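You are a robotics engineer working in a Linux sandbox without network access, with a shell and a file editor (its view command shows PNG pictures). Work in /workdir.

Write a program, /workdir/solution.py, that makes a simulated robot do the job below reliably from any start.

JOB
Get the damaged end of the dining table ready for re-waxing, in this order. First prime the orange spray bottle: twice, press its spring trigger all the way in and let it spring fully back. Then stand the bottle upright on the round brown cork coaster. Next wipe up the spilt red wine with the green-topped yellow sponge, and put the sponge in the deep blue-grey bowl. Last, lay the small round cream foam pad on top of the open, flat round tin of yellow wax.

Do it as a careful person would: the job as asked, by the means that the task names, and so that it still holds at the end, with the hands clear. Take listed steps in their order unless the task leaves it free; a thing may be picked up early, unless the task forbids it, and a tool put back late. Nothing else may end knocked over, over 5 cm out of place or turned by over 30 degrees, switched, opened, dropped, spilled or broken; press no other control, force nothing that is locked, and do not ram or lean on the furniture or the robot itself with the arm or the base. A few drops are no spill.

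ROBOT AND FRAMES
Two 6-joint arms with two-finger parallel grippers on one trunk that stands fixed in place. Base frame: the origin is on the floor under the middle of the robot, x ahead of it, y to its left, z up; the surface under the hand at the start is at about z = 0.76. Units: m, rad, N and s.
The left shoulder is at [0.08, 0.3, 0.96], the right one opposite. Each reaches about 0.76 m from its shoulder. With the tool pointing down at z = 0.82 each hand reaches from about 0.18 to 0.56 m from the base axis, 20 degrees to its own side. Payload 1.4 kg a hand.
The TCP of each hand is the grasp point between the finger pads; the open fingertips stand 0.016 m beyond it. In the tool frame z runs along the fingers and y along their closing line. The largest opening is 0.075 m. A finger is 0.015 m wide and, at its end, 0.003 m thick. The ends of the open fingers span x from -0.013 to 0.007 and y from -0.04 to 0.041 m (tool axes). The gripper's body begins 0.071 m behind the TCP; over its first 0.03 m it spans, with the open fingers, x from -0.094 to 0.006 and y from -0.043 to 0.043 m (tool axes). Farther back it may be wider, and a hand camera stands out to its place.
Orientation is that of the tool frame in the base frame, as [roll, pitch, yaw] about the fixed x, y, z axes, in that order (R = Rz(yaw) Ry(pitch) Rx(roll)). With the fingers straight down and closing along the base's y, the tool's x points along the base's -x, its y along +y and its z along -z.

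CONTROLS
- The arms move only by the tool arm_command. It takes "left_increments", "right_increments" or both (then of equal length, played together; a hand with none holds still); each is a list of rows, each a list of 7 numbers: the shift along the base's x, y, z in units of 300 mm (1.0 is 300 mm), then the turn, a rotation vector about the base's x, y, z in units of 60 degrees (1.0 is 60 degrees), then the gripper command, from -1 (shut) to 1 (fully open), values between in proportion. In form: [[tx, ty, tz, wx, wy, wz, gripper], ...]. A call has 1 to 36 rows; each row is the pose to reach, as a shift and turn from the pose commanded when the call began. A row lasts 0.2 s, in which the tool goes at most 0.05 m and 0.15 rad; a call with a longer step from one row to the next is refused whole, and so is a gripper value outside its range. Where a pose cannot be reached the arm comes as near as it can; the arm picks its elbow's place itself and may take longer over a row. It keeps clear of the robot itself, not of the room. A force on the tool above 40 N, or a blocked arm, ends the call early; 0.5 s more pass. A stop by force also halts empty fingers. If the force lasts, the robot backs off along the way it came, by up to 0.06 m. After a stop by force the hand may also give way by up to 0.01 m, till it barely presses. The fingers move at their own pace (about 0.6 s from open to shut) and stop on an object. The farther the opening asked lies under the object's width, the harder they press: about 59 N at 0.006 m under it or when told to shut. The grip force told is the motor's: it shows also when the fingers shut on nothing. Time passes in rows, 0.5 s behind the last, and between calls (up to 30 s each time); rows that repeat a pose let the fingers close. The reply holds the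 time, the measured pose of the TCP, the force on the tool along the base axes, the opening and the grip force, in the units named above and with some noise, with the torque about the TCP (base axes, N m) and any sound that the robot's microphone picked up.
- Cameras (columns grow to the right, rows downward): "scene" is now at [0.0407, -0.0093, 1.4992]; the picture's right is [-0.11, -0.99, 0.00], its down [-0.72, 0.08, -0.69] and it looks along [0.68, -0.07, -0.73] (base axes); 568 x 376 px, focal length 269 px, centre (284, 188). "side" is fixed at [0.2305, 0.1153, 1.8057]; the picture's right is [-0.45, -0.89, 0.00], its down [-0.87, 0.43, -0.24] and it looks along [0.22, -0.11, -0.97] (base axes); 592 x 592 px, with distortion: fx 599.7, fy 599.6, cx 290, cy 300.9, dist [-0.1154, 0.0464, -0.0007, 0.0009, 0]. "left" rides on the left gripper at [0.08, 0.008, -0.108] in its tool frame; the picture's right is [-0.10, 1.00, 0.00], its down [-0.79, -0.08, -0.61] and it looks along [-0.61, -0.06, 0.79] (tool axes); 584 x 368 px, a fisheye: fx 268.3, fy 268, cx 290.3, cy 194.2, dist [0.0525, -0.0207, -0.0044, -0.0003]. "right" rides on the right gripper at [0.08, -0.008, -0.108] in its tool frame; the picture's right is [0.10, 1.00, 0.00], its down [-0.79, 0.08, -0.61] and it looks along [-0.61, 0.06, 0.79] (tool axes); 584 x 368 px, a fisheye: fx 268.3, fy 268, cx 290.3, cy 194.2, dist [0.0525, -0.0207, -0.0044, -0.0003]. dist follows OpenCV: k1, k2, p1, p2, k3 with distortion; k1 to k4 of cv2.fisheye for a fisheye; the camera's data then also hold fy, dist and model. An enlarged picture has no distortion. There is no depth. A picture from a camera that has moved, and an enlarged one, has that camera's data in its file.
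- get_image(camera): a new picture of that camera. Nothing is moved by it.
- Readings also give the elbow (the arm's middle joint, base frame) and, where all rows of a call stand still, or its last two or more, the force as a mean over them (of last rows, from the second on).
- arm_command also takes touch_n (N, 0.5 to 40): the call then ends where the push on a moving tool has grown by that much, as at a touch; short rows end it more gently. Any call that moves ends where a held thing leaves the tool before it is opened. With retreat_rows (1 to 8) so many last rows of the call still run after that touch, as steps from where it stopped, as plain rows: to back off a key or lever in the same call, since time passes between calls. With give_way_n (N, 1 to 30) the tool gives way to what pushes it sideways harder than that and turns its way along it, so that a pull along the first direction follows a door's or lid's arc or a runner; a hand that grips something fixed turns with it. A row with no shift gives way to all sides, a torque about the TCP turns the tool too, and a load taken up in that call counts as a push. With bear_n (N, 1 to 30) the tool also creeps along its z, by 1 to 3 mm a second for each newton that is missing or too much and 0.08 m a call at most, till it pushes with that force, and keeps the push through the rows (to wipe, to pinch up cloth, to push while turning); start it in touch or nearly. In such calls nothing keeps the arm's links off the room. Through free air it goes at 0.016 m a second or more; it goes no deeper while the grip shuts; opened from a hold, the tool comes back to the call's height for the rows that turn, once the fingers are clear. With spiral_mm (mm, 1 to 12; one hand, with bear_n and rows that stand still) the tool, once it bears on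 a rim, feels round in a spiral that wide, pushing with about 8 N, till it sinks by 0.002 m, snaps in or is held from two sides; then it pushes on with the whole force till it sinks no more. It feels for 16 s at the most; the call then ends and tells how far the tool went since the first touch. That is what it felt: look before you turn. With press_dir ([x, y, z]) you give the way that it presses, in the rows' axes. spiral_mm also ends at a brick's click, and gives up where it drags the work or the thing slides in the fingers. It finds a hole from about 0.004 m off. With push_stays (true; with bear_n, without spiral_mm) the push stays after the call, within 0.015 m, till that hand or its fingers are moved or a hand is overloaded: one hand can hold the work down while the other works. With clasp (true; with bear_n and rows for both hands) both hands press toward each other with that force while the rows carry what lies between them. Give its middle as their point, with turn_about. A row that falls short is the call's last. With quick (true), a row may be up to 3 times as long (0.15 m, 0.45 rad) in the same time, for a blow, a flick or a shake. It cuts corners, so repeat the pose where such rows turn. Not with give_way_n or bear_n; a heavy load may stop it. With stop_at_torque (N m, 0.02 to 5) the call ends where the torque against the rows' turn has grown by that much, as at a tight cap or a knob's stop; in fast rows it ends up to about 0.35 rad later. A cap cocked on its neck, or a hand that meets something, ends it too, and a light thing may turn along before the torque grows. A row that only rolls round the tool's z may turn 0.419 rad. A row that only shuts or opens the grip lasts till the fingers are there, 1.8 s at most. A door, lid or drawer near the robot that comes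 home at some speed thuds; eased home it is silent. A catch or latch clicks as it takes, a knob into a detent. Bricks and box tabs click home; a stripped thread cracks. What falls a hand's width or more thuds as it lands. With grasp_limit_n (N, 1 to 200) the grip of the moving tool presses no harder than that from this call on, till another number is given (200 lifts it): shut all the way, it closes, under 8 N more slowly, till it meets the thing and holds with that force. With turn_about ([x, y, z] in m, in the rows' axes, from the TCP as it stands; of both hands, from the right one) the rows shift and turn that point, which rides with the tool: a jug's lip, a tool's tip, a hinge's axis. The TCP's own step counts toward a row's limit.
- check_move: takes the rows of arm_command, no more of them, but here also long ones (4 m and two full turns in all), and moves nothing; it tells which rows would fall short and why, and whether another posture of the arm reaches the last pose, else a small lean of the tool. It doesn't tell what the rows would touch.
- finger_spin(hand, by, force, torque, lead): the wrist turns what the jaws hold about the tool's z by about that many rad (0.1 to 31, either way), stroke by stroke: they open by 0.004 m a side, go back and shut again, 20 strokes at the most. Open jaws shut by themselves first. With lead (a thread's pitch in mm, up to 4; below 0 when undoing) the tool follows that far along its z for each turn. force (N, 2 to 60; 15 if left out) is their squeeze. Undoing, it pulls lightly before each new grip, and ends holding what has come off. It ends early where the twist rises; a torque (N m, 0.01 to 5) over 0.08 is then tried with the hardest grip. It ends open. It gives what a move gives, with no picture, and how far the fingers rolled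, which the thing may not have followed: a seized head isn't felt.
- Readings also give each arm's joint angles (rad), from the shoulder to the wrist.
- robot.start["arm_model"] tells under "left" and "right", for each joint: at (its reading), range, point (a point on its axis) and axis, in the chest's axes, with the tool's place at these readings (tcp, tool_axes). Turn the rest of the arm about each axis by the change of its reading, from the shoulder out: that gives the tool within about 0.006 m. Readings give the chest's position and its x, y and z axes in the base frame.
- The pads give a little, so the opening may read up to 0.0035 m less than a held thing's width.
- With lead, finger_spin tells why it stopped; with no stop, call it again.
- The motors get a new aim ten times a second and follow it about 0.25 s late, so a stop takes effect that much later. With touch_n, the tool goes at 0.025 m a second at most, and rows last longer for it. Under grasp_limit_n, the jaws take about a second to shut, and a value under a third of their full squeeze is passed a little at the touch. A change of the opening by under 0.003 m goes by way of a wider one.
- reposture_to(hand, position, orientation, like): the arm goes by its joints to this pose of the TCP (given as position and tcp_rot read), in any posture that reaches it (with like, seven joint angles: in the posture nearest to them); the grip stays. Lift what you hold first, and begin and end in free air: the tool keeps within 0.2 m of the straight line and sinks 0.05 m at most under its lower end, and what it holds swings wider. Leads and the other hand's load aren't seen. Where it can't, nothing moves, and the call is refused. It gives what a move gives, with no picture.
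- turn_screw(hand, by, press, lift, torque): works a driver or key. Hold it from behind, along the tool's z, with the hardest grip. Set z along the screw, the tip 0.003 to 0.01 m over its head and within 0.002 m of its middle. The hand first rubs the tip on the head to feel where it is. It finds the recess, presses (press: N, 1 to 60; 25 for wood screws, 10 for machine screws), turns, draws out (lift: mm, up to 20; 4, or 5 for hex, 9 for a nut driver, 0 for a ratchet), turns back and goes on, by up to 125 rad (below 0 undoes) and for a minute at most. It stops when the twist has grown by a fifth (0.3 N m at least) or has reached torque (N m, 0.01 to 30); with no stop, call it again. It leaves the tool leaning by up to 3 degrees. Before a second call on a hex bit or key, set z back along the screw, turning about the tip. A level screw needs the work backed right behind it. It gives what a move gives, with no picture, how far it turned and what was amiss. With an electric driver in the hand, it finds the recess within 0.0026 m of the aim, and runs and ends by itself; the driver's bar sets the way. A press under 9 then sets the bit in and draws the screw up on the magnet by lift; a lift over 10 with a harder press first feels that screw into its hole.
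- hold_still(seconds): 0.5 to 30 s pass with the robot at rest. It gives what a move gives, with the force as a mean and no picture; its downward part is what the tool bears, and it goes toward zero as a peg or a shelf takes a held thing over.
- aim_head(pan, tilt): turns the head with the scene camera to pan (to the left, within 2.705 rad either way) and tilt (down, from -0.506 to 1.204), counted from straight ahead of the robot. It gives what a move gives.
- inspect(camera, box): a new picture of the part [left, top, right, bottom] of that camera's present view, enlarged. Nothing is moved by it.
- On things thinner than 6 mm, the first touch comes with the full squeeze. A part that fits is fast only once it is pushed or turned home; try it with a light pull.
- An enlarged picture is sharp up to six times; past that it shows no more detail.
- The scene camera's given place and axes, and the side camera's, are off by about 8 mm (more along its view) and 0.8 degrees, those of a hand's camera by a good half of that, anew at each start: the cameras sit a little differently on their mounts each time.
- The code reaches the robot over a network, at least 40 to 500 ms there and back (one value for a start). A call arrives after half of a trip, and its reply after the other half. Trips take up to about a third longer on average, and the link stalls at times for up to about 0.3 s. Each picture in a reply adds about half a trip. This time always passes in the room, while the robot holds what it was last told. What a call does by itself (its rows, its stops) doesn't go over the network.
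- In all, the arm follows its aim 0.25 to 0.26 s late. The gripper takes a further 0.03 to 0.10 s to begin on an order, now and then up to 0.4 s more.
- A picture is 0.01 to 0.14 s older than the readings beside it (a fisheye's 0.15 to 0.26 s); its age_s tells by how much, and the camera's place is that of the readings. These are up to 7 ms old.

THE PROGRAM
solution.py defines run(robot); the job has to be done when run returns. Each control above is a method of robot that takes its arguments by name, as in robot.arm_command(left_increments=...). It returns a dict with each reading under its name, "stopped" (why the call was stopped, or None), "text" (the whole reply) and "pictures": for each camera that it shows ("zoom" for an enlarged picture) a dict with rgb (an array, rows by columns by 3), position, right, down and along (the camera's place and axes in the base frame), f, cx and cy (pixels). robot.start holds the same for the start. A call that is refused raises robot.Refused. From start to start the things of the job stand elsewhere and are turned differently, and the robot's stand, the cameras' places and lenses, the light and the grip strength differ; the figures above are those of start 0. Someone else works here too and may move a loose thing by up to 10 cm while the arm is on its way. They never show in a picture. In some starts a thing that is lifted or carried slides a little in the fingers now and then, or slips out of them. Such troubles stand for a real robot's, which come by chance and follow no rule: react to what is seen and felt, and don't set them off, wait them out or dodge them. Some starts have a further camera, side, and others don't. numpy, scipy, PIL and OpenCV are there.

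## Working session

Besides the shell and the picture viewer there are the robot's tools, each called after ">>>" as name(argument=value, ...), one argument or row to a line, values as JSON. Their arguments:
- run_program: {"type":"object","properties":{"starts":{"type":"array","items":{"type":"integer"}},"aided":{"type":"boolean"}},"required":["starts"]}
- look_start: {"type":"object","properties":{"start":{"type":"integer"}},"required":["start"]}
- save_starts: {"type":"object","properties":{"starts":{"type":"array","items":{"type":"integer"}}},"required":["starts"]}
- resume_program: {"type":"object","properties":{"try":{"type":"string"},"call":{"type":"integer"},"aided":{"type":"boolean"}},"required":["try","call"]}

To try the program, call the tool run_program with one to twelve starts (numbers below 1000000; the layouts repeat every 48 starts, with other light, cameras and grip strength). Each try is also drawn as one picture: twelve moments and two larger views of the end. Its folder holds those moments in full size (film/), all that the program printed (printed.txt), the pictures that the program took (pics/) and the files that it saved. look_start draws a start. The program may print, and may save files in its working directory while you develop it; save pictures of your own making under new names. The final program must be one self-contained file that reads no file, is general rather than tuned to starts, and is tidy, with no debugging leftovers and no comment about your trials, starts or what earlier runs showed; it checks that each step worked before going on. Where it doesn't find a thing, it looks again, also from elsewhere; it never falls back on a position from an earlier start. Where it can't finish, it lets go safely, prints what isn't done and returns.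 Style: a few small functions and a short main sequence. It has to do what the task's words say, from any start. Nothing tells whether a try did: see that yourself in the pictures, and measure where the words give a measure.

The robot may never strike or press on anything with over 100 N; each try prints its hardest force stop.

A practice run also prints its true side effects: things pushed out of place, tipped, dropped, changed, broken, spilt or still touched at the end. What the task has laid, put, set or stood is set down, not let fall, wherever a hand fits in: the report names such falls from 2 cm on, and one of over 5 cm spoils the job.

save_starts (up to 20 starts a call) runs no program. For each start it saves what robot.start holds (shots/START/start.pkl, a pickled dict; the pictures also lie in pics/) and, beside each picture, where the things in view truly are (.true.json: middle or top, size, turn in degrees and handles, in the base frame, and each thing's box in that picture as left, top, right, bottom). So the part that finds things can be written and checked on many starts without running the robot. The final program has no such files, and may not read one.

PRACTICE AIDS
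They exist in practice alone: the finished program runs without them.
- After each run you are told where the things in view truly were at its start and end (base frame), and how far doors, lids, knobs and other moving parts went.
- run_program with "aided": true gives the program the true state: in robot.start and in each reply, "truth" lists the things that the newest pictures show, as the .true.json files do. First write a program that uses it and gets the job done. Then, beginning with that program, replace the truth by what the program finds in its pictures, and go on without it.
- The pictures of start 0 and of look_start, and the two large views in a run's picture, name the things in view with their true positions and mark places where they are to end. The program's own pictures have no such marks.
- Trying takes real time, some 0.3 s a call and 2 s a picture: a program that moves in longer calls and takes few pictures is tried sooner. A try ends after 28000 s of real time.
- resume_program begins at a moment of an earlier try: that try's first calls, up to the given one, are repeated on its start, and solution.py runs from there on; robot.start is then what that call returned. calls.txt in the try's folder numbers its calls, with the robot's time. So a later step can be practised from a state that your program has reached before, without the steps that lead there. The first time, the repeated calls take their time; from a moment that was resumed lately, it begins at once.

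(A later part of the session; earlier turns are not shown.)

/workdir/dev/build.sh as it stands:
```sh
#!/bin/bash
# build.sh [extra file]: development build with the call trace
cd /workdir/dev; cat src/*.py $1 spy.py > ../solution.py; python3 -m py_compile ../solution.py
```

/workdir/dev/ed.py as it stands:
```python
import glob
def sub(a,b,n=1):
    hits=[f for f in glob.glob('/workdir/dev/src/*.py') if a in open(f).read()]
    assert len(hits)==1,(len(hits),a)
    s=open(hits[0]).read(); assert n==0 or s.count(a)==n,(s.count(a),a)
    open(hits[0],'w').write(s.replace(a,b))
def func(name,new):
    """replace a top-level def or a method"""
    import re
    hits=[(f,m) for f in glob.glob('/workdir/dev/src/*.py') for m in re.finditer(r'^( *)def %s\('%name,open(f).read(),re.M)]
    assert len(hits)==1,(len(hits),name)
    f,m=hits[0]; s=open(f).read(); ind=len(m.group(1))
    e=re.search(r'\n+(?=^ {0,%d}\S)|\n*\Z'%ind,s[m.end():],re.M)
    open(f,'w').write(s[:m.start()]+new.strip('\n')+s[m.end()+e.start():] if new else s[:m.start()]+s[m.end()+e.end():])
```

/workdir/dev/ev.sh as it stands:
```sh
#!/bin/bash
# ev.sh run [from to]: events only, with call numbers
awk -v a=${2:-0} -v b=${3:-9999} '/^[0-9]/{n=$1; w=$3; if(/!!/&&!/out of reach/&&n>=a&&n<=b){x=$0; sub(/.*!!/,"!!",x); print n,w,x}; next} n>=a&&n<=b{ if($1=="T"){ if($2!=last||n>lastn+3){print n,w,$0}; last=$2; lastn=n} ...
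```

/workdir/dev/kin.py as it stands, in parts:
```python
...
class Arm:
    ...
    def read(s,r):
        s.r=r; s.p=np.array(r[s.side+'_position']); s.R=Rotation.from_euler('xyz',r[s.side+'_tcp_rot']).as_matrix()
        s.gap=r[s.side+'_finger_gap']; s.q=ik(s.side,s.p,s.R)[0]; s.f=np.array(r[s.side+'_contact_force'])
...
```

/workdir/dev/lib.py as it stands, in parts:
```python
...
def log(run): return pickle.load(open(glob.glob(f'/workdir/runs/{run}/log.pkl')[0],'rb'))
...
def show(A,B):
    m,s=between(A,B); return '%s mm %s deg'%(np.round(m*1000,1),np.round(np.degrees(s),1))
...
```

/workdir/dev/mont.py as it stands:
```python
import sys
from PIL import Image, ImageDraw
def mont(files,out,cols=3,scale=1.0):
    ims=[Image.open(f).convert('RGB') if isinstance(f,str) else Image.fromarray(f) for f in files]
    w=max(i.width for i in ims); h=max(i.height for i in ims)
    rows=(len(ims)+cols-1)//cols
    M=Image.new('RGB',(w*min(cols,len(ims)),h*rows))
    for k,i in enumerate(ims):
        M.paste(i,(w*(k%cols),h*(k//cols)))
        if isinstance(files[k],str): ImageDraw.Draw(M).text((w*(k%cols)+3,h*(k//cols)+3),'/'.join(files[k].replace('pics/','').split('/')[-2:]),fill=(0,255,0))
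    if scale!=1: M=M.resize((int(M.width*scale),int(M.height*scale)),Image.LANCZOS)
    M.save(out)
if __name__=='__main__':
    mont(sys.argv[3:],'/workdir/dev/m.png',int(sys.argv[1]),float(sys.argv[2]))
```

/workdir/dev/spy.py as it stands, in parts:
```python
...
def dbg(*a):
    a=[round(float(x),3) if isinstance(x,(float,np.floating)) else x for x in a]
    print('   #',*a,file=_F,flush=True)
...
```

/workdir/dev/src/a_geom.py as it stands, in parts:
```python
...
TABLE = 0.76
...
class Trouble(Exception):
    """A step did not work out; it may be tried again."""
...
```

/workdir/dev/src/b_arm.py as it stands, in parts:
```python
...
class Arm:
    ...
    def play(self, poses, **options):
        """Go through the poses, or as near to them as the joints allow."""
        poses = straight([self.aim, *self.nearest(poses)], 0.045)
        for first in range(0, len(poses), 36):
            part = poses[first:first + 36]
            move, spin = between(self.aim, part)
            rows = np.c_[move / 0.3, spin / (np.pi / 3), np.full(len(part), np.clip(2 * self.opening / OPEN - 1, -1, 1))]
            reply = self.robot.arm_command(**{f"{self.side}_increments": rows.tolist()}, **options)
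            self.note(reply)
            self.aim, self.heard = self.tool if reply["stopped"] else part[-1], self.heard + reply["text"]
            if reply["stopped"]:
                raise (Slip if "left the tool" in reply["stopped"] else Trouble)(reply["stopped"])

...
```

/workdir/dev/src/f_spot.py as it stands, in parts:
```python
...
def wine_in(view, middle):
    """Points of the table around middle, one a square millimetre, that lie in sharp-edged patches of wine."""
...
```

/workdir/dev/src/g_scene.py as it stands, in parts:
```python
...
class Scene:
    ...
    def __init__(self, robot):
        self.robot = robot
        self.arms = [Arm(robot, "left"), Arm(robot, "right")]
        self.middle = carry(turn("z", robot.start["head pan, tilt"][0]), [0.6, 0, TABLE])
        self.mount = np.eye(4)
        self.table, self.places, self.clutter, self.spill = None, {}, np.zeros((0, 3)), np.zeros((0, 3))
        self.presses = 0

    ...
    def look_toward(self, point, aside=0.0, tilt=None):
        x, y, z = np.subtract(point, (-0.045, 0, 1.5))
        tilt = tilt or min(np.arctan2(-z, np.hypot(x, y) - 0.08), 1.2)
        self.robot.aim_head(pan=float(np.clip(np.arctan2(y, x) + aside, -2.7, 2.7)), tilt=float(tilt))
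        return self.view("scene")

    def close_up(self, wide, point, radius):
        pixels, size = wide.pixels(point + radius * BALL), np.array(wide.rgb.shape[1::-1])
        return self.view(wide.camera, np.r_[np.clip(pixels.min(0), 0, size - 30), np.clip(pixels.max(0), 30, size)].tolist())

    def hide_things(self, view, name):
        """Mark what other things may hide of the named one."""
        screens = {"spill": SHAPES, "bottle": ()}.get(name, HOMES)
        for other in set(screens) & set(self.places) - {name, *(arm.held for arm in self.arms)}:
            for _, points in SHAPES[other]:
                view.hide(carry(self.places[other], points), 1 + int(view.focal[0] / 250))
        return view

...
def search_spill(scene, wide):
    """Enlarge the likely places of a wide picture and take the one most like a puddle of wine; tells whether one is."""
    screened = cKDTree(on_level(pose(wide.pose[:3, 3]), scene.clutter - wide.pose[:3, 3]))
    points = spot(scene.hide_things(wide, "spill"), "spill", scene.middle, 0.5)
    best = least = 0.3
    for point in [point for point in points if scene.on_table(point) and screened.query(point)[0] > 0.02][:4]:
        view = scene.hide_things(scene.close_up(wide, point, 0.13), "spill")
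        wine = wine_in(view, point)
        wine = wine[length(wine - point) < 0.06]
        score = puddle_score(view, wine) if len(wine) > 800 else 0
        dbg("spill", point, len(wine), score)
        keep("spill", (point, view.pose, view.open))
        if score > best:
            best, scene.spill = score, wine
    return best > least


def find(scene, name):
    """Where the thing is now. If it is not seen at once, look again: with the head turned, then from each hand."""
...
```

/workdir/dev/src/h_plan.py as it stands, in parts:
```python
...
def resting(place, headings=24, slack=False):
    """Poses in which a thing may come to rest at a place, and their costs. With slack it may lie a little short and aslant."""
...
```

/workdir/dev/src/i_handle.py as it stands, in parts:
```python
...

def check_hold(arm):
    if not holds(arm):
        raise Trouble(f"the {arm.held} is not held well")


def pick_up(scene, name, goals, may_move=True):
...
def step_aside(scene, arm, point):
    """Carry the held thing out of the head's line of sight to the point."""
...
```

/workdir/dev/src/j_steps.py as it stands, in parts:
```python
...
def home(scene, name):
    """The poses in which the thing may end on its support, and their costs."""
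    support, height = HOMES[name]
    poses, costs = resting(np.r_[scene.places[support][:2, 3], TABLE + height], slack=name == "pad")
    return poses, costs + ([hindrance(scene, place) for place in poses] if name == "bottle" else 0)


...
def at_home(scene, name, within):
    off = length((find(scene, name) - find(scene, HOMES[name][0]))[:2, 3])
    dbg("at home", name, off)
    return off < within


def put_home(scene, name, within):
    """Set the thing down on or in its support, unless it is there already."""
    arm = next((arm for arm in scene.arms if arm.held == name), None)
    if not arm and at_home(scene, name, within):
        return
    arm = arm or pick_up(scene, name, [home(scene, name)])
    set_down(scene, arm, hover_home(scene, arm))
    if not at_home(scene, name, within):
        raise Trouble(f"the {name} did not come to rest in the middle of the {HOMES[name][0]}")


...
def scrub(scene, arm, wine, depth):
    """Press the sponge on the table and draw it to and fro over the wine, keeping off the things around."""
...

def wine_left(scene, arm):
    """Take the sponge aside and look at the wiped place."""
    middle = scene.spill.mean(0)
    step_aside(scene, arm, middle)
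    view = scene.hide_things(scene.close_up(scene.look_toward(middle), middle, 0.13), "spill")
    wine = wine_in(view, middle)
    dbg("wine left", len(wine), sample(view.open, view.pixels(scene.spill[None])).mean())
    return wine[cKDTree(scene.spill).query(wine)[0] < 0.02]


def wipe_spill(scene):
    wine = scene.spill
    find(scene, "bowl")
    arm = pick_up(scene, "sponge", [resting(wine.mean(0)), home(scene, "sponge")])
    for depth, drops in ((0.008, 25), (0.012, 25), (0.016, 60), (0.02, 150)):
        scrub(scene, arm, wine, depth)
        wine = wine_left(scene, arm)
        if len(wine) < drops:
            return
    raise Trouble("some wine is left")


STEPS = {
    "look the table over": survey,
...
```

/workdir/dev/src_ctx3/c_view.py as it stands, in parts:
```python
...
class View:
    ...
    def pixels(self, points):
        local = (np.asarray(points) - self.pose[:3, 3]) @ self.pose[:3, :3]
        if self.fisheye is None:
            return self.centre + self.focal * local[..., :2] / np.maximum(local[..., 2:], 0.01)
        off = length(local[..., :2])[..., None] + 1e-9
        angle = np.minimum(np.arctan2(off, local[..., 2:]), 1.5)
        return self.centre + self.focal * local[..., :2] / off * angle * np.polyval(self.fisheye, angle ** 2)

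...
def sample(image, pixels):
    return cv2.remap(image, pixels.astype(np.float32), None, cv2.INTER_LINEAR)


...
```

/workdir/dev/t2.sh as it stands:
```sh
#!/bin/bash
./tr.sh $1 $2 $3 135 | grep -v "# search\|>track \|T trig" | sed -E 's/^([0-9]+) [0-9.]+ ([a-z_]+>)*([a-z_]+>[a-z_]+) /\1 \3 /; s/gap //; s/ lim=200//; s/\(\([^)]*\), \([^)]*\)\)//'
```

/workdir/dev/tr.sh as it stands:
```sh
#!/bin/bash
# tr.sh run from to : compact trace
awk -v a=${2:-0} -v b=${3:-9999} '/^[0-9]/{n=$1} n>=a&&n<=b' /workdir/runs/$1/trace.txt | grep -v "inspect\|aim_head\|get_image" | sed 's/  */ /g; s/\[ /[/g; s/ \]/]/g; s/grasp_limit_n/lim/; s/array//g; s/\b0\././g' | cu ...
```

```bash
cd /workdir/dev; cat > e1.py <<'EOF'
from ed import *
sub('''            best, scene.spill = score, wine
''','''            best, scene.spill = score, wine
        if best > 0.55:
            break
''')
func('wine_left','''
def wine_left(scene):
    """The wine that shows at the wiped place; where much of that place is hidden, the hidden part counts too."""
    middle = scene.spill.mean(0)
    view = scene.hide_things(scene.close_up(scene.look_toward(middle), middle, 0.13), "spill")
    wine, hidden = wine_in(view, middle), sample(view.open, view.pixels(scene.spill[None]))[0] < 0.5
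    dbg("wine left", len(wine), hidden.mean())
    return np.vstack([wine[cKDTree(scene.spill).query(wine)[0] < 0.02], scene.spill[hidden & (hidden.mean() > 0.2)]])
''')
func('wipe_spill','''
def wipe_spill(scene):
    """Scrub, each time a little harder, until no more than a few drops show."""
    wine = wine_left(scene) if scene.wipes else scene.spill
    while len(wine) > min(20 * scene.wipes ** 1.5, 150):
        if scene.wipes == 6:
            raise Trouble("some wine is left")
        arm = holder(scene, "sponge") or pick_up(scene, "sponge", [resting(wine.mean(0)), home(scene, "sponge")])
        scrub(scene, arm, wine, min(0.008 + 0.004 * scene.wipes, 0.02))
        scene.wipes += 1
        step_aside(scene, arm, scene.spill.mean(0))
        wine = wine_left(scene)
''')
sub('self.presses = 0','self.presses = self.wipes = 0')
sub('''    arm = next((arm for arm in scene.arms if arm.held == name), None)
    if not arm and at_home(scene, name, within):
        return
    arm = arm or pick_up''','''    if not holder(scene, name) and at_home(scene, name, within):
        return
    arm = holder(scene, name) or pick_up''')
sub('''def check_hold(arm):''','''def holder(scene, name):
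    return next((arm for arm in scene.arms if arm.held == name), None)


def check_hold(arm):''')
sub('''    poses, costs = resting(np.r_[scene.places[support][:2, 3], TABLE + height], slack=name == "pad")''',
'''    place = scene.places[support] if support in scene.places else find(scene, support)
    poses, costs = resting(np.r_[place[:2, 3], TABLE + height], slack=name == "pad")''')
EOF
python3 e1.py; ./build.sh
```

```text
(no output)
```

>>> run_program(
  starts=[97,102,126,128,131,101],
  aided=true,
)

```text
start 97: the program ran to its end; ended at 579 s after 305 calls; force stops 0; side effects: none; picture: runs/013_start97/film.png
truly, at the start (base frame, m): small spray bottle trigger middle [0.368, -0.003, 0.94], turned to -0.0 degrees (shut 0.0, open 20.0); small spray bottle middle [0.394, -0.018, 0.872], turned -30.0 degrees; coaster top [0.586, 0.108, 0.766], turned -110.0 degrees; sponge middle [0.623, -0.035, 0.776]; slop bowl middle [0.655, -0.277, 0.803], turned -37.0 degrees; round foam wax pad middle [0.688, 0.028, 0.772]; furniture wax tin middle [0.752, 0.141, 0.771], turned -143.0 degrees; water jug middle [0.672, 0.332, 0.865], turned 65.0 degrees; coaster middle [0.586, 0.108, 0.763], turned -110.0 degrees
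truly, at the end (base frame, m): small spray bottle trigger middle [0.549, 0.136, 0.946], turned to -0.0 degrees (shut 0.0, open 20.0); small spray bottle middle [0.575, 0.12, 0.878], turned -32.0 degrees; coaster top [0.586, 0.108, 0.766], turned -110.0 degrees; sponge middle [0.66, -0.266, 0.801]; slop bowl middle [0.655, -0.278, 0.803], turned -38.0 degrees; round foam wax pad middle [0.747, 0.141, 0.792]; furniture wax tin middle [0.752, 0.141, 0.771], turned -143.0 degrees
truly, parts that move: small spray bottle trigger turns from 0 (shut) to 20 (open) degrees: -0 at the start, -0 to 20 on the way, -0 at the end; remote off button slides from 0 (shut) to 2 (open) mm: -0 at the start, -0 to -0 on the way, -0 at the end
Trying to wipe up the wine: stopped in row 3 (right hand): the held thing left the tool; the commanded pose is now the measured one
The job is done.

start 102: the program ran to its end; ended at 343 s after 209 calls; force stops 0; side effects: none; picture: runs/013_start102/film.png
truly, at the start (base frame, m): small spray bottle trigger middle [0.395, 0.157, 0.94], turned to -0.0 degrees (shut 0.0, open 20.0); small spray bottle middle [0.426, 0.161, 0.872], turned 7.0 degrees; coaster top [0.581, 0.142, 0.766], turned 53.0 degrees; sponge middle [0.399, -0.066, 0.776]; slop bowl middle [0.412, -0.254, 0.803], turned 164.0 degrees; round foam wax pad middle [0.626, 0.011, 0.772]; furniture wax tin middle [0.748, 0.102, 0.771], turned -23.0 degrees; wax tin lid middle [0.43, -0.42, 0.764], turned 180.0 degrees; pepper mill middle [0.595, -0.22, 0.85], turned -180.0 degrees; butter dish lid middle [0.615, -0.4, 0.796], turned -90.0 degrees; butter dish middle [0.615, -0.4, 0.768], turned -90.0 degrees; coaster middle [0.581, 0.142,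 0.763], turned 53.0 degrees; salt shaker middle [0.655, -0.24, 0.804], turned -180.0 degrees; remote off button middle [0.75, -0.358, 0.77], slid to -0.0 (shut 0.0, open 0.002); remote dim button middle [0.75, -0.381, 0.77], slid to -0.0 (shut 0.0, open 0.002); candle remote middle [0.75, -0.38, 0.764], turned -180.0 degrees
truly, at the end (base frame, m): small spray bottle trigger middle [0.539, 0.133, 0.946], turned to -0.0 degrees (shut 0.0, open 20.0); small spray bottle middle [0.57, 0.138, 0.878], turned 9.0 degrees; coaster top [0.581, 0.141, 0.766], turned 53.0 degrees; sponge middle [0.415, -0.255, 0.796]; slop bowl middle [0.412, -0.254, 0.803], turned 164.0 degrees; round foam wax pad middle [0.731, 0.105, 0.793]; furniture wax tin middle [0.748, 0.102, 0.771], turned -23.0 degrees
truly, parts that move: small spray bottle trigger turns from 0 (shut) to 20 (open) degrees: -0 at the start, -0 to 20 on the way, -0 at the end; remote off button slides from 0 (shut) to 2 (open) mm: -0 at the start, -0 to -0 on the way, -0 at the end; remote dim button slides from 0 (shut) to 2 (open) mm: -0 at the start, -0 to -0 on the way, -0 at the end; remote on button slides from 0 (shut) to 2 (open) mm: -0 at the start, -0 to -0 on the way, -0 at the end
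The job is done.

start 126: the program ran to its end; ended at 508 s after 227 calls; force stops 0; side effects: none; picture: runs/013_start126/film.png
truly, at the start (base frame, m): small spray bottle trigger middle [0.41, 0.191, 0.94], turned to -0.0 degrees (shut 0.0, open 20.0); small spray bottle middle [0.437, 0.204, 0.872], turned 26.0 degrees; coaster top [0.618, 0.271, 0.766], turned -92.0 degrees; sponge middle [0.532, -0.082, 0.776]; slop bowl middle [0.38, -0.248, 0.803], turned -166.0 degrees; round foam wax pad middle [0.723, 0.012, 0.772]; furniture wax tin middle [0.593, 0.104, 0.771], turned 51.0 degrees; wax tin lid middle [0.43, -0.42, 0.764], turned 180.0 degrees; pepper mill middle [0.595, -0.22, 0.85], turned -180.0 degrees; butter dish lid middle [0.615, -0.4, 0.796], turned -90.0 degrees; butter dish middle [0.615, -0.4, 0.768], turned -90.0 degrees; salt shaker middle [0.655, -0.24, 0.804], turned -180.0 degrees; coaster middle [0.618, 0.271, 0.763], turned -92.0 degrees; remote off button middle [0.75, -0.358, 0.77], slid to -0.0 (shut 0.0, open 0.002); remote dim button middle [0.75, -0.381, 0.77], slid to -0.0 (shut 0.0, open 0.002); candle remote middle [0.75, -0.38, 0.764], turned -180.0 degrees
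truly, at the end (base frame, m): small spray bottle trigger middle [0.578, 0.255, 0.946], turned to -0.0 degrees (shut 0.0, open 20.0); small spray bottle middle [0.607, 0.264, 0.878], turned 17.0 degrees; coaster top [0.618, 0.271, 0.766], turned -92.0 degrees; sponge middle [0.382, -0.248, 0.796]; slop bowl middle [0.38, -0.248, 0.803], turned -166.0 degrees; round foam wax pad middle [0.601, 0.106, 0.792]; furniture wax tin middle [0.593, 0.104, 0.771], turned 51.0 degrees
truly, parts that move: small spray bottle trigger turns from 0 (shut) to 20 (open) degrees: -0 at the start, -0 to 20 on the way, -0 at the end; remote off button slides from 0 (shut) to 2 (open) mm: -0 at the start, -0 to -0 on the way, -0 at the end; remote dim button slides from 0 (shut) to 2 (open) mm: -0 at the start, -0 to -0 on the way, -0 at the end; remote on button slides from 0 (shut) to 2 (open) mm: -0 at the start, -0 to -0 on the way, -0 at the end
Trying to lay the pad on the tin: the pad is not held well
The job is done.

start 128: the program ran to its end; ended at 819 s after 393 calls; force stops 0; side effects: none; picture: runs/013_start128/film.png
truly, at the start (base frame, m): small spray bottle trigger middle [0.359, -0.055, 0.94], turned to -0.0 degrees (shut 0.0, open 20.0); small spray bottle middle [0.348, -0.027, 0.872], turned 113.0 degrees; coaster top [0.453, 0.207, 0.766], turned -100.0 degrees; sponge middle [0.496, -0.209, 0.776]; slop bowl middle [0.612, -0.305, 0.803], turned 39.0 degrees; round foam wax pad middle [0.658, -0.083, 0.772]; furniture wax tin middle [0.733, 0.124, 0.771], turned -34.0 degrees; coaster middle [0.453, 0.207, 0.763], turned -100.0 degrees; water jug middle [0.601, 0.332, 0.865], turned 65.0 degrees; pepper mill middle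 [0.788, -0.159, 0.85], turned -135.0 degrees; folded napkin middle [0.747, 0.513, 0.762], its own corners [[0.747, 0.655, 0.761], [0.742, 0.651, 0.762], [0.749, 0.646, 0.763], [0.752, 0.647, 0.764]], 26% lying open; wax tin lid middle [0.813, -0.417, 0.764], turned -135.0 degrees; soup bowl middle [0.827, 0.332, 0.783], turned -95.0 degrees
truly, at the end (base frame, m): small spray bottle trigger middle [0.464, 0.171, 0.946], turned to -0.0 degrees (shut 0.0, open 20.0); small spray bottle middle [0.456, 0.2, 0.878], turned 106.0 degrees; coaster top [0.453, 0.207, 0.766], turned -100.0 degrees; sponge middle [0.614, -0.307, 0.796]; slop bowl middle [0.612, -0.305, 0.803], turned 39.0 degrees; round foam wax pad middle [0.726, 0.125, 0.792]; furniture wax tin middle [0.733, 0.124, 0.771], turned -34.0 degrees
truly, parts that move: small spray bottle trigger turns from 0 (shut) to 20 (open) degrees: -0 at the start, -0 to 20 on the way, -0 at the end; remote off button slides from 0 (shut) to 2 (open) mm: -0 at the start, -0 to -0 on the way, -0 at the end; remote dim button slides from 0 (shut) to 2 (open) mm: -0 at the start, -0 to -0 on the way, -0 at the end
Trying to stand the bottle on the coaster: the bottle did not come to rest in the middle of the coaster
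Trying to lay the pad on the tin: the pad is not held well
Trying to lay the pad on the tin: the pad is not held well
Trying to lay the pad on the tin: the pad is not held well
Trying to lay the pad on the tin: the pad is not held well
The job is done.

start 131: the program ran to its end; ended at 439 s after 259 calls; force stops 0; side effects: none; picture: runs/013_start131/film.png
truly, at the start (base frame, m): small spray bottle trigger middle [0.362, 0.208, 0.94], turned to -0.0 degrees (shut 0.0, open 20.0); small spray bottle middle [0.393, 0.209, 0.872], turned 4.0 degrees; coaster top [0.601, 0.154, 0.766], turned -108.0 degrees; sponge middle [0.593, -0.021, 0.776]; slop bowl middle [0.478, -0.193, 0.803], turned -144.0 degrees; round foam wax pad middle [0.699, -0.083, 0.772]; furniture wax tin middle [0.726, 0.146, 0.771], turned -174.0 degrees; wax tin lid middle [0.48, -0.37, 0.764], turned 180.0 degrees; coaster middle [0.601, 0.154, 0.763], turned -108.0 degrees; pepper mill middle [0.645, -0.17, 0.85], turned -180.0 degrees; butter dish lid middle [0.665, -0.35, 0.796], turned -90.0 degrees; butter dish middle [0.665, -0.35, 0.768], turned -90.0 degrees; salt shaker middle [0.705, -0.19, 0.804], turned -180.0 degrees; remote off button middle [0.8, -0.308, 0.77], slid to -0.0 (shut 0.0, open 0.002); remote dim button middle [0.8, -0.331, 0.77], slid to -0.0 (shut 0.0, open 0.002); candle remote middle [0.8, -0.33, 0.764], turned -180.0 degrees
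truly, at the end (base frame, m): small spray bottle trigger middle [0.558, 0.145, 0.946], turned to -0.0 degrees (shut 0.0, open 20.0); small spray bottle middle [0.588, 0.154, 0.878], turned 16.0 degrees; coaster top [0.601, 0.154, 0.766], turned -108.0 degrees; sponge middle [0.481, -0.194, 0.797]; slop bowl middle [0.478, -0.193, 0.803], turned -144.0 degrees; round foam wax pad middle [0.723, 0.14, 0.792]; furniture wax tin middle [0.726, 0.146, 0.771], turned -174.0 degrees
truly, parts that move: small spray bottle trigger turns from 0 (shut) to 20 (open) degrees: -0 at the start, -0 to 20 on the way, -0 at the end; remote off button slides from 0 (shut) to 2 (open) mm: -0 at the start, -0 to -0 on the way, -0 at the end; remote dim button slides from 0 (shut) to 2 (open) mm: -0 at the start, -0 to -0 on the way, -0 at the end; remote on button slides from 0 (shut) to 2 (open) mm: -0 at the start, -0 to -0 on the way, -0 at the end
The job is done.

start 101: the program ran to its end; ended at 492 s after 295 calls; force stops 0; side effects: none; picture: runs/013_start101/film.png
truly, at the start (base frame, m): small spray bottle trigger middle [0.436, 0.208, 0.94], turned to -0.0 degrees (shut 0.0, open 20.0); small spray bottle middle [0.456, 0.185, 0.872], turned -51.0 degrees; coaster top [0.719, 0.219, 0.766], turned -121.0 degrees; sponge middle [0.499, -0.095, 0.776]; slop bowl middle [0.478, -0.247, 0.803], turned 97.0 degrees; round foam wax pad middle [0.742, -0.141, 0.772]; furniture wax tin middle [0.679, 0.027, 0.771], turned -147.0 degrees; wax tin lid middle [0.53, -0.42, 0.764], turned 180.0 degrees; pepper mill middle [0.695, -0.22, 0.85], turned -180.0 degrees; butter dish lid middle [0.715, -0.4, 0.796], turned -90.0 degrees; butter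 dish middle [0.715, -0.4, 0.768], turned -90.0 degrees; coaster middle [0.719, 0.219, 0.763], turned -121.0 degrees; salt shaker middle [0.755, -0.24, 0.804], turned -180.0 degrees
truly, at the end (base frame, m): small spray bottle trigger middle [0.694, 0.248, 0.946], turned to -0.0 degrees (shut 0.0, open 20.0); small spray bottle middle [0.716, 0.226, 0.878], turned -45.0 degrees; coaster top [0.719, 0.219, 0.766], turned -121.0 degrees; sponge middle [0.54, -0.036, 0.776]; slop bowl middle [0.478, -0.247, 0.803], turned 97.0 degrees; round foam wax pad middle [0.742, -0.141, 0.772]; furniture wax tin middle [0.679, 0.027, 0.771], turned -147.0 degrees
truly, parts that move: small spray bottle trigger turns from 0 (shut) to 20 (open) degrees: -0 at the start, -0 to 20 on the way, -0 at the end; remote off button slides from 0 (shut) to 2 (open) mm: -0 at the start, -0 to -0 on the way, -0 at the end
Trying to stand the bottle on the coaster: the bottle is not held well
Trying to stand the bottle on the coaster: the bottle is not held well
Trying to wipe up the wine: stopped in row 2 (right hand): the held thing left the tool; the commanded pose is now the measured one
Trying to wipe up the wine: stopped in row 2 (right hand): the held thing left the tool; the commanded pose is now the measured one
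Trying to wipe up the wine: stopped in row 2 (right hand): the held thing left the tool; the commanded pose is now the measured one
Trying to wipe up the wine: stopped in row 1 (right hand): the held thing left the tool; the commanded pose is now the measured one
Trying to wipe up the wine: stopped in row 2 (right hand): the held thing left the tool; the commanded pose is now the measured one
Not done: wipe up the wine; put the sponge in the bowl; lay the pad on the tin; leave the bottle standing on the coaster
```

```bash
cd /workdir/dev; cat > tb.sh <<'EOF'
#!/bin/bash
# tb.sh run before: compact trace ahead of each trouble
for n in $(awk '/^[0-9]/{n=$1} /TROUBLE/{print n}' ../runs/$1/trace.txt | sed -n "${3:-1,9}p"); do ./ev.sh $1 0 $n | grep "# grip" | tail -1; ./t2.sh $1 $((n-${2:-4})) $((n+${4:-0})) | cut -c1-125; echo; done
EOF
chmod +x tb.sh; ./tb.sh 013_start101 5 1,4 1
```

```text
79 # grip bottle left 102 [[-.033 .03 2.503 -.723 .747 .162]]
93 settle>line L n1 d[-1.1 .5 -1.8] p[.462 .179 .965] F[-.2 -.7 2.2] .0747/.0 
94 settle>line L n1 d[-1.3 .1 -.5] p[.46 .179 .963] F[.2 -.2 2.] .0747/.1 
95 pick_up>jaws L n2 d[. . .] p[.458 .177 .964] F[.5 .3 1.5] .0240/53.6
 T bot [.452, .184, .873] -47.0 1
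96 pick_up>jaws L n2 d[. . .] p[.458 .177 .964] F[. -.5 1.7] .0240/54.3
98 pick_up>line L n11 d[6.9 -3.4 71.] p[.465 .176 1.023] F[1. -.5 .9] .0000/41.4 !! stopped in row 11 (left hand): t
 T bot [.432, .19, .872] -47.0 0
 # TROUBLE the bottle is not held well
99 withdraw>jaws L n2 d[-. -. .] p[.465 .176 1.023] F[.7 . -.3] .0750/.1

110 # grip bottle left 102 [[-.018 -.05 2.581 -.716 .762 .168]]
119 pick_up>jaws L n2 d[-. . .] p[.437 .181 .965] F[-2.3 .9 .2] .0240/54.2
 T bot [.431, .189, .873] -47.0 1
120 pick_up>jaws L n2 d[. . .] p[.437 .181 .965] F[-1.4 .7 1.2] .0240/53.9
122 pick_up>line L n11 d[3.9 -2.5 67.2] p[.434 .182 .989] F[.2 -.2 -9.1] .0238/54.3 
 T bot [.425, .19, .895] -46.0 2
123 settle>line L n3 d[2.7 -.9 13.8] p[.437 .181 1.] F[.1 -.7 -10.2] .0238/53.6 
 T bot [.431, .188, .905] -47.0 1
 # bring 7.411 [[.051 .908 1.136 -.216 .82 .19]] [.001 -. -.003]
 # travel 0 12.651 .0 .007
124 bring>travel L n36 d[124. 11. 20.4] p[.505 .182 1.047] F[1.5 -1.2 .7] .0000/41.2 !! stopped in row 26 (left ha
 T bot [.467, .191, .873] -46.0 0
 # TROUBLE the bottle is not held well
125 withdraw>jaws L n2 d[-. . .] p[.505 .183 1.047] F[3.1 -.6 -.3] .0750/.0
 T bot [.467, .19, .872] -46.0 0

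172 # grip sponge right 86 [[.556 .88 1.357 .68 .497 .851]]
183 settle>line R n1 d[-2. .4 -4.6] p[.5 -.091 .791] F[3.4 2.1 1.8] .0750/.1 
184 pick_up>jaws R n2 d[-. -. -.] p[.501 -.091 .792] F[7.8 5.6 .2] .0435/5.4 !! stopped in row 2 (right ha
 T spo [.499, -.097, .777] .794
185 pick_up>jaws R n2 d[-. -. .] p[.501 -.091 .792] F[6.3 4.5 .] .0437/5.6 !! stopped in row 2 (right hand
187 pick_up>line R n3 d[.5 .1 18.8] p[.496 -.092 .801] F[-3.8 -3.5 .7] .0437/4.3 
 T spo [.495, -.1, .783] .802
188 settle>line R n2 d[4.6 1.7 9.4] p[.498 -.093 .804] F[4.7 3.7 -.6] .0437/4.7 !! stopped in row 2 (right hand): the
 T spo [.496, -.099, .786] .805
 # TROUBLE stopped in row 2 (right hand): the held thing left the tool; the commanded pose is now the measured one
 # bring .715 [[.565 1.022 1.101 .758 .459 1.027]] [.007 -. .002]
 # travel 0 .516 -.002 .037
189 bring>travel R n10 d[27.7 40.4 -2.4] p[.526 -.055 .804] F[-3.4 -3.8 -.2] .0393/5.7 
 T spo [.525, -.062, .785] .808

199 # grip sponge right 87 [[.566 1.004 1.132 .716 .444 .965]]
212 pick_up>jaws R n2 d[-. . -.] p[.529 -.049 .79] F[-3.7 -2.8 .4] .0385/7.4 !! stopped in row 2 (right ha
214 pick_up>line R n3 d[.6 .2 18.9] p[.525 -.05 .799] F[-.9 .5 -.2] .0318/10.1 
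 T spo [.528, -.058, .784] .803
215 settle>line R n1 d[4.2 .9 9.] p[.529 -.05 .808] F[6.4 5.5 -2.2] .0395/7.0 
 T spo [.531, -.056, .793] .811
 # bring .157 [[.731 1.198 .768 .769 .34 .66]] [.001 .002 .004]
 # travel 0 .927 -.002 .049
216 bring>travel R n16 d[-23. 111.3 -15.6] p[.513 .063 .807] F[-6.2 -6.5 .4] .0380/7.7 
 T spo [.52, .056, .792] .811
 # scrub [.518 .063 .76] [.044 .036 .035] [-.045 -.035 .] [.045 .035 .]
217 wipe_spill>scrub R n36 d[.8 -27.9 -23.6] p[.513 .061 .792] F[11.1 10.5 .6] .0445/5.7 !! stopped in row 2 (right h
 T spo [.518, .056, .777] .794
 # TROUBLE stopped in row 2 (right hand): the held thing left the tool; the commanded pose is now the measured one
 # bring 1.151 [[.532 .985 1.194 .501 .257 .472]] [.001 .002 .004]
 # travel 49 1.766 -.002 .042
218 bring>travel R n12 d[30.5 -102.9 9.6] p[.512 .062 .794] F[-3. -1.5 -.2] .0380/7.5 !! stopped in row 3 (right hand)
 T spo [.518, .056, .779] .797
 # travel 49 1.673 -.002 .042
```

```bash
cd /workdir/dev; grep -h "pick_up>jaws" ../runs/01[23]*/trace.txt | grep -v "/5[0-9]\." | sed -E 's/.*gap //; s/grasp_limit_n=200//; s/!! stopped in row ([0-9]).*/STOP\1/' | tr '\n' '|'; echo; ./t2.sh 013_start101 210 226 | cut -c1-110; cat exp.py | head -30; python3 - <<'EOF'
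exec(open('lib.py').read())
L=log('013_start101')
for t,r in L:
    if t=='arm_command' and r['n'] in (184,212,214,217): print(r['n'],[round(x[6],3) for x in r['kw']['right_increments']][:3], r['text'][:230].replace('\n',' | '))
EOF
```

```text
0.0405/3.7 |0.0239/60.0 |0.0434/5.4  STOP2|0.0387/6.8 |0.0403/3.5 |0.0397/7.7  STOP2|0.0403/8.5  STOP2|0.0434/3.2  STOP2|0.0437/4.7  STOP2|0.0239/60.2 |0.0239/60.1 |0.0239/60.4 |0.0410/6.6 |0.0407/4.6 |0.0412/6.7 |0.0400/0.0 |0.0405/3.0 |0.0435/5.4  STOP2|0.0437/5.6  STOP2|0.0437/5.7  STOP2|0.0385/7.4  STOP2|0.0435/6.1  STOP2|0.0430/11.3  STOP2|0.0440/5.6  STOP2|0.0437/7.0  STOP2|0.0413/6.4  STOP2|0.0412/6.8 |0.0401/4.1 |0.0241/60.3 |0.0241/60.0 |0.0407/7.1 |0.0400/0.0 |0.0400/2.0 |0.0413/7.8 |0.0408/4.7 |0.0400/0.3 |0.0400/0.1 |0.0400/0.1 |0.0400/0.4 |0.0405/4.2 |0.0238/60.1 |0.0405/4.0 |0.0405/2.7 |0.0408/4.4 |0.0433/2.9  STOP2|0.0401/0.3 |0.0403/7.9 |0.0403/1.4 |
210 settle>line R n1 d[-1. 2. .6] p[.527 -.049 .787] F[-2.8 -.3 1.2] .0750/.2 
211 pick_up>jaws R n2 d[. -. .] p[.529 -.048 .79] F[7.7 5.5 .6] .0437/5.7 !! stopped in row 2 (right hand)
 T spo [.532, -.055, .777] .794
212 pick_up>jaws R n2 d[-. . -.] p[.529 -.049 .79] F[-3.7 -2.8 .4] .0385/7.4 !! stopped in row 2 (right ha
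214 pick_up>line R n3 d[.6 .2 18.9] p[.525 -.05 .799] F[-.9 .5 -.2] .0318/10.1 
 T spo [.528, -.058, .784] .803
215 settle>line R n1 d[4.2 .9 9.] p[.529 -.05 .808] F[6.4 5.5 -2.2] .0395/7.0 
 T spo [.531, -.056, .793] .811
 # bring .157 [[.731 1.198 .768 .769 .34 .66]] [.001 .002 .004]
 # travel 0 .927 -.002 .049
216 bring>travel R n16 d[-23. 111.3 -15.6] p[.513 .063 .807] F[-6.2 -6.5 .4] .0380/7.7 
 T spo [.52, .056, .792] .811
 # scrub [.518 .063 .76] [.044 .036 .035] [-.045 -.035 .] [.045 .035 .]
217 wipe_spill>scrub R n36 d[.8 -27.9 -23.6] p[.513 .061 .792] F[11.1 10.5 .6] .0445/5.7 !! stopped in row 2 (
 T spo [.518, .056, .777] .794
 # TROUBLE stopped in row 2 (right hand): the held thing left the tool; the commanded pose is now the measured
 # bring 1.151 [[.532 .985 1.194 .501 .257 .472]] [.001 .002 .004]
 # travel 49 1.766 -.002 .042
218 bring>travel R n12 d[30.5 -102.9 9.6] p[.512 .062 .794] F[-3. -1.5 -.2] .0380/7.5 !! stopped in row 3 (rig
 T spo [.518, .056, .779] .797
 # travel 49 1.673 -.002 .042
219 bring>travel R n12 d[31.8 -103.5 7.6] p[.541 -.042 .791] F[-1.1 -.9 -1.2] .0390/7.4 
 T spo [.545, -.045, .778] .796
220 settle>line R n1 d[3.8 2.4 7.] p[.544 -.04 .799] F[7.5 4.3 -.1] .0442/5.4 
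 T spo [.548, -.043, .784] .802
222 set_down>line R n3 d[-. . -9.2] p[.547 -.039 .798] F[-5.6 -1.9 -1.2] .0393/8.8 
 T spo [.552, -.041, .784] .803
223 withdraw>jaws R n2 d[. . .] p[.546 -.038 .798] F[2.5 1.6 .2] .0750/.1
 T spo [.551, -.04, .776] .792
224 withdraw>line R n7 d[-26.7 1.1 41.3] p[.524 -.038 .833] F[5.3 3. -1.5] .0750/.1 
 # travel 42 3.423 -.001 .016
225 withdraw>travel R n36 d[-208.1 -261.5 561.1] p[.312 -.299 1.4] F[.1 -3.8 3.3] .0750/.1 
226 withdraw>travel R n2 d[-1.8 -.3 .6] p[.312 -.299 1.4] F[.5 .5 .1] .0750/.0 
def joint(a,q):
    T=frames(a.base,np.linspace(joints(a.base,a.aim)[0],q,50))[3]
    m,s=between(T[:-1],T[1:]); n=int(49*max(length(m).max()/0.045,length(s).max()/0.14))+1
    a.play(frames(a.base,np.linspace(joints(a.base,a.aim)[0],q,n+1)[1:])[3])
REST=np.array([0,-0.8,1.95,-0.2,0,0])
def run(robot):
    for side in ('left','right'):
        a=Arm(robot,side); a.opening=OPEN
        joint(a,a.q+[0,-0.55,-0.15,0,0,0]); joint(a,REST)
        robot.get_image(camera=side)
    az=robot.start['head pan, tilt'][0]
    T={}
    for p,t in ((0.7,0.8),(-0.7,0.8),(0,0.55),(0,1.15)):
        robot.aim_head(pan=az+p,tilt=t); r=robot.get_image(camera='scene')
        T.update({t['name']:t for t in r['truth'] if 'centre' in t})
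    for name,half in (('small spray bottle',0.12),('sponge',0.09),('slop bowl',0.11),('round foam wax pad',0.08),('furniture wax tin',0.08),('coaster',0.08),('spill',0.12)):
        c=np.array(T[name]['centre']) if name in T else np.r_[(np.array(T['sponge']['centre'])+T['small spray bottle']['centre'])[:2]/2,0.76]
        d=c-(0,0,1.5)
        robot.aim_head(pan=float(np.arctan2(d[1],d[0])),tilt=float(min(1.2,np.arctan2(-d[2],length(d[:2])))))
        k=half*r['pictures']['scene']['f']/length(d)
        robot.inspect(camera='scene',box=[284-1.5*k,188-k,284+1.5*k,188+k])
184 [0.067, 0.067] time_s: 294.3 | left_position: [0.3094, 0.3013, 1.4056] | left_tcp_rot: [0.019, 0.944, 0.014] | left_contact_force: [0.5, -0.5, 0.6] | left_mean force: [0.16, 0.04, 1.22] | left_moment: [-0.04, -0.01, 0.0] | left_finger_gap: 0.0745 | left_grasp
212 [0.067, 0.067] time_s: 341.0 | left_position: [0.3094, 0.3013, 1.4056] | left_tcp_rot: [0.017, 0.944, 0.014] | left_contact_force: [0.6, 0.3, -0.3] | left_mean force: [-0.43, -0.11, -0.36] | left_moment: [0.01, 0.0, 0.04] | left_finger_gap: 0.0745 | left_gras
214 [0.067, 0.067, 0.067] time_s: 342.9 | left_position: [0.3094, 0.3012, 1.4056] | left_tcp_rot: [0.018, 0.944, 0.012] | left_contact_force: [-0.6, 0.4, -0.4] | left_moment: [0.06, 0.01, 0.01] | left_finger_gap: 0.0745 | left_grasp_force: 0.2 | left_joint angles: [-0.0
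217 [0.067, 0.067, 0.067] time_s: 350.5 | left_position: [0.3094, 0.3016, 1.4056] | left_tcp_rot: [0.019, 0.944, 0.014] | left_contact_force: [-0.4, -1.0, -0.6] | left_moment: [0.02, -0.02, 0.04] | left_finger_gap: 0.0745 | left_grasp_force: 0.0 | left_joint angles: [-0
```

```bash
cd /workdir/dev; grep -H "jaws" ../runs/0{09,10,11}*/trace.txt | grep -v "gap 0.07\|survey\|=26\|/[56][0-9]\." | sed -E 's/.*runs.([^/]*).trace.txt:([0-9]+) [0-9.]+ ([a-z_>]+).*gap /\1 \2 /; s/grasp_limit_n//; s/!! stopped in row ([0-9]).*/STOP\1/' | cut -c1-60 | tr '\n' '|'; echo; ./tb.sh 013_start128 3 1,3; ./tb.sh 013_start126 3;  ./tb.sh 013_start97 3
```

```text
009_start46 113 0.0394/7 =12|009_start46 114 0.0394/7 =12|009_start46 184 0.0344/5 =8|009_start46 185 0.0344/5 =8|010_start2 61 0.0238/49.7 =200|010_start2 90 0.0554/11.9 =17 !!  ['heard: click']|010_start2 91 0.0526/13.7 =17|010_start2 92 0.0523/14.8 =17|010_start2 143 0.0417/8.2 =200|010_start2 168 0.0413/7.7 =200|010_start2 238 0.0410/4.4 =200|010_start4 89 0.0540/10.7 =17 !!  ['heard: click']|010_start4 90 0.0540/11.0 =17|010_start4 97 0.0520/10.5 =17 !!  ['heard: click']|010_start4 98 0.0520/10.7 =17|010_start4 160 0.0408/6.9 =200|010_start4 230 0.0402/4.1 =200|010_start46 132 0.0412/7.5 =200|010_start46 199 0.0408/4.7 =200|011_start0 158 0.0410/8.3 =200|011_start0 252 0.0413/7.4 =200|011_start0 307 0.0405/3.2 =200|011_start0 335 0.0437/3.1 =200 STOP2|011_start0 365 0.0405/4.9 =200|011_start2 60 0.0238/49.8 =200|011_start2 176 0.0238/49.6 =200|011_start2 224 0.0413/6.6 =200|011_start2 294 0.0410/4.7 =200|011_start46 132 0.0416/7.7 =200|011_start46 214 0.0414/6.6 =200|011_start46 276 0.0408/3.7 =200|
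80 # grip bottle left 27 [[-.772 .262 1.673 .609 .381 .501]]
 # at home bottle .019
 # TROUBLE the bottle did not come to rest in the middle of the coaster

241 # grip pad left 476 [[-.625 1.334 .666 .358 -.385 -.36]]
 # track pad  [-.001 .004 .001] .517 1.0
251 settle>line L n7 d[25.1 .3 -22.3] p[.623 -.042 .786] F[-6.5 5.2 .8] .0750/.0 
252 pick_up>jaws L n2 d[-. . .] p[.623 -.042 .786] F[-5.5 2.8 1.3] .0400/.3
 T pad [.632, -.051, .772] .785
253 holds>jaws L n2 d[-. . -.] p[.625 -.043 .788] F[-2.7 1.2 1.] .0365/.0
 T pad [.633, -.041, .772] .784
 # TROUBLE the pad is not held well

267 # grip pad left 476 [[-.616 1.326 .683 .346 -.378 -.353]]
 # track pad  [-.004 .001 .002] .54 1.0
276 settle>line L n6 d[22. -1.3 -21.] p[.625 -.037 .787] F[-7.1 4.3 1.3] .0750/.1 
277 pick_up>jaws L n2 d[. -. .] p[.625 -.037 .788] F[-2.4 .6 1.8] .0400/.1
 T pad [.635, -.052, .772] .784
278 holds>jaws L n2 d[. . .] p[.625 -.037 .788] F[-1.9 .7 .8] .0360/.1
 T pad [.635, -.054, .772] .784
 # TROUBLE the pad is not held well

156 # grip pad left 471 [[-.455 1.438 .525 .234 -.2 -.143]]
 # track pad  [-.007 .002 .003] .551 1.0
166 settle>line L n6 d[20.7 -2. -17.1] p[.695 .021 .795] F[-7.8 2.9 2.] .0747/.1 
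167 pick_up>jaws L n2 d[. -. -.] p[.696 .021 .795] F[-7.5 3.1 1.8] .0400/.0
168 holds>jaws L n2 d[. -. .] p[.695 .021 .795] F[-3.5 1. 1.1] .0359/.0
 # TROUBLE the pad is not held well

138 # grip sponge right 90 [[.492 1.141 .933 .541 .411 1.326]]
162 wipe_spill>scrub R n36 d[-22.5 30. .] p[.549 -.056 .793] F[-5.8 -7.5 4.8] .0361/5.6 
 T spo [.553, -.064, .783] .813
163 wipe_spill>scrub R n24 d[7.5 -35. -.] p[.544 -.067 .793] F[-8.4 -4.1 5.] .0363/5.9 
 T spo [.543, -.065, .783] .811
165 scrub>line R n3 d[. -. 38.] p[.544 -.069 .801] F[4.2 3.1 1.4] .0361/5.5 !! stopped in row 3 (right hand): the 
 T spo [.545, -.068, .785] .813
 # TROUBLE stopped in row 3 (right hand): the held thing left the tool; the commanded pose is now the measured one
 # bring inf [[.256 1.497 .24 1.914 -.127 -2.919]] [.004 -.003 .]
```

```bash
cd /workdir/dev; cat trk.py; ./ev.sh 013_start128 190 393 | grep "# grip\|# track\|T pad.*" | grep -v "settle\|travel" | cut -c1-90 | head -60
```

```text
exec(open('/workdir/dev/lib.py').read())
# trk.py cols run:n,n  -> overlays of tracked poses (green seen, red guess), hidden parts darkened
ims=[]
for a in sys.argv[2:]:
    run,ns=a.split(':'); L=log(run); M=[r for t,r in L if t=='mounts'][0]
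    for n in ns.split(','):
        i=[i for i,(t,r) in enumerate(L) if t=='track' and L[i-1][1]['n']>=int(n)][0]
        name,side,place,seen,op=L[i][1]; v=View(L[i-1][1]['pictures'][side],M[1+(side=='right')])
        im=np.uint8(v.rgb*(0.7+0.3*op[...,None])+(1-op[...,None])*[0,0,50]); draw(v,SHAPES[name],place,im,(255,0,0)); draw(v,SHAPES[name],seen,im); ims.append(im)
mont(ims,'/workdir/dev/m1.png',int(sys.argv[1]),1)
212 # grip pad right 18 [[.365 1.276 .687 .539 .093 .125]]
217 # track pad [.006 .005 -.001] .611 1.0
220 # track pad [.001 .001 -.] .581 1.0
227 reach_for>pick_up>jaws T pad [.658, -.082, .772] .785
241 # grip pad left 476 [[-.625 1.334 .666 .358 -.385 -.36]]
246 # track pad [-.001 .004 .006] .498 1.0
250 # track pad [-.001 .004 .001] .517 1.0
252 put_home>pick_up>jaws T pad [.632, -.051, .772] .785
267 # grip pad left 476 [[-.616 1.326 .683 .346 -.378 -.353]]
272 # track pad [.003 .006 .005] .472 1.0
275 # track pad [-.004 .001 .002] .54 1.0
277 put_home>pick_up>jaws T pad [.635, -.052, .772] .784
292 # grip pad left 436 [[-.542 1.294 .764 .231 .066 .057]]
297 # track pad [-.001 .009 .007] .442 1.0
302 # track pad [-.004 .004 .003] .396 1.0
305 put_home>pick_up>jaws T pad [.637, -.055, .772] .784
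320 # grip pad left 476 [[-.596 1.273 .793 .284 -.364 -.338]]
325 # track pad [.003 .004 .004] .555 1.0
331 # track pad [-.002 .002 .003] .396 1.0
335 put_home>pick_up>jaws T pad [.634, -.039, .772] .784
350 # grip pad left 476 [[-.64 1.288 .76 .315 -.395 -.372]]
355 # track pad [.002 .008 -.015] .577 1.0
361 # track pad [.002 -.001 .] .46 1.0
364 put_home>pick_up>jaws T pad [.622, -.053, .772] .785
371 # track tin [.002 -. -.] .732 1.0
```

```bash
cd /workdir/dev; sed -i 's/; ims.append(im)$/; c=v.pixels(carry(seen,[0,0,BLOBS[name][1]])).astype(int); ims.append(im if name in ("bottle","bowl") else cv2.resize(cv2.getRectSubPix(im,(190,150),(int(c[0]),int(c[1]))),None,fx=1.6,fy=1.6,interpolation=0))/' trk.py; python3 trk.py 5 013_start128:217,246,250,297,302,355,361 013_start126:158,163 013_start102:185
```

```text
Traceback (most recent call last):
  File "/workdir/dev/trk.py", line 7, in <module>
    i=[i for i,(t,r) in enumerate(L) if t=='track' and L[i-1][1]['n']>=int(n)][0]
      ~~~~~~~~~~~~~~~~~~~~~~~~~~~~~~~~~~~~~~~~~~~~~~~~~~~~~~~~~~~~~~~~~~~~~~~~^^^
IndexError: list index out of range
```

View /workdir/dev/m1.png

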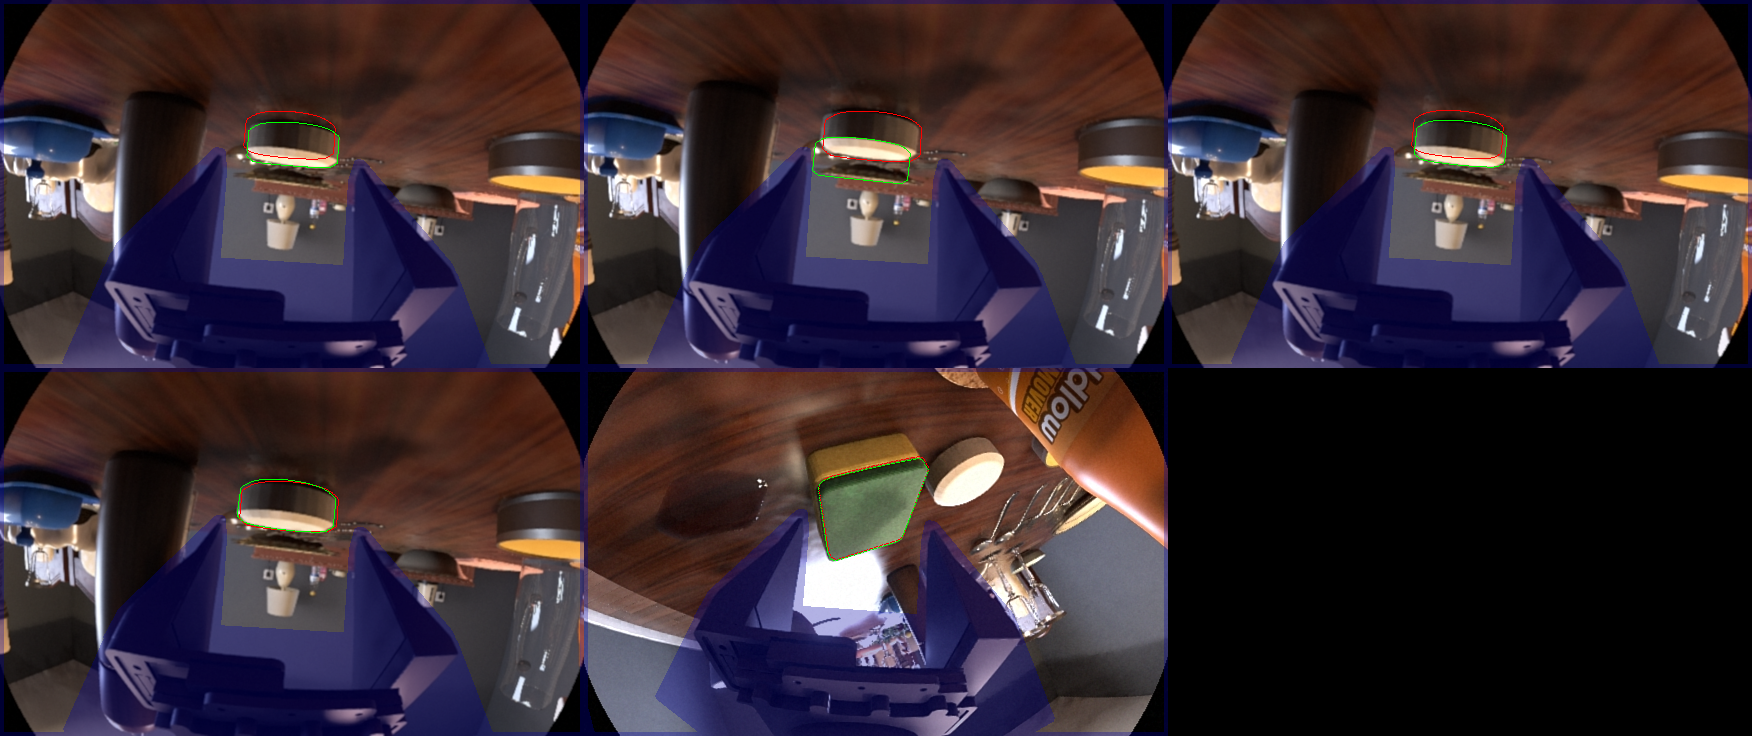

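```bash
cd /workdir/dev; python3 trk.py 5 013_start128:217,246,250,297,302,355,361 013_start126:158,163 013_start102:170
```

```text
(no output)
```

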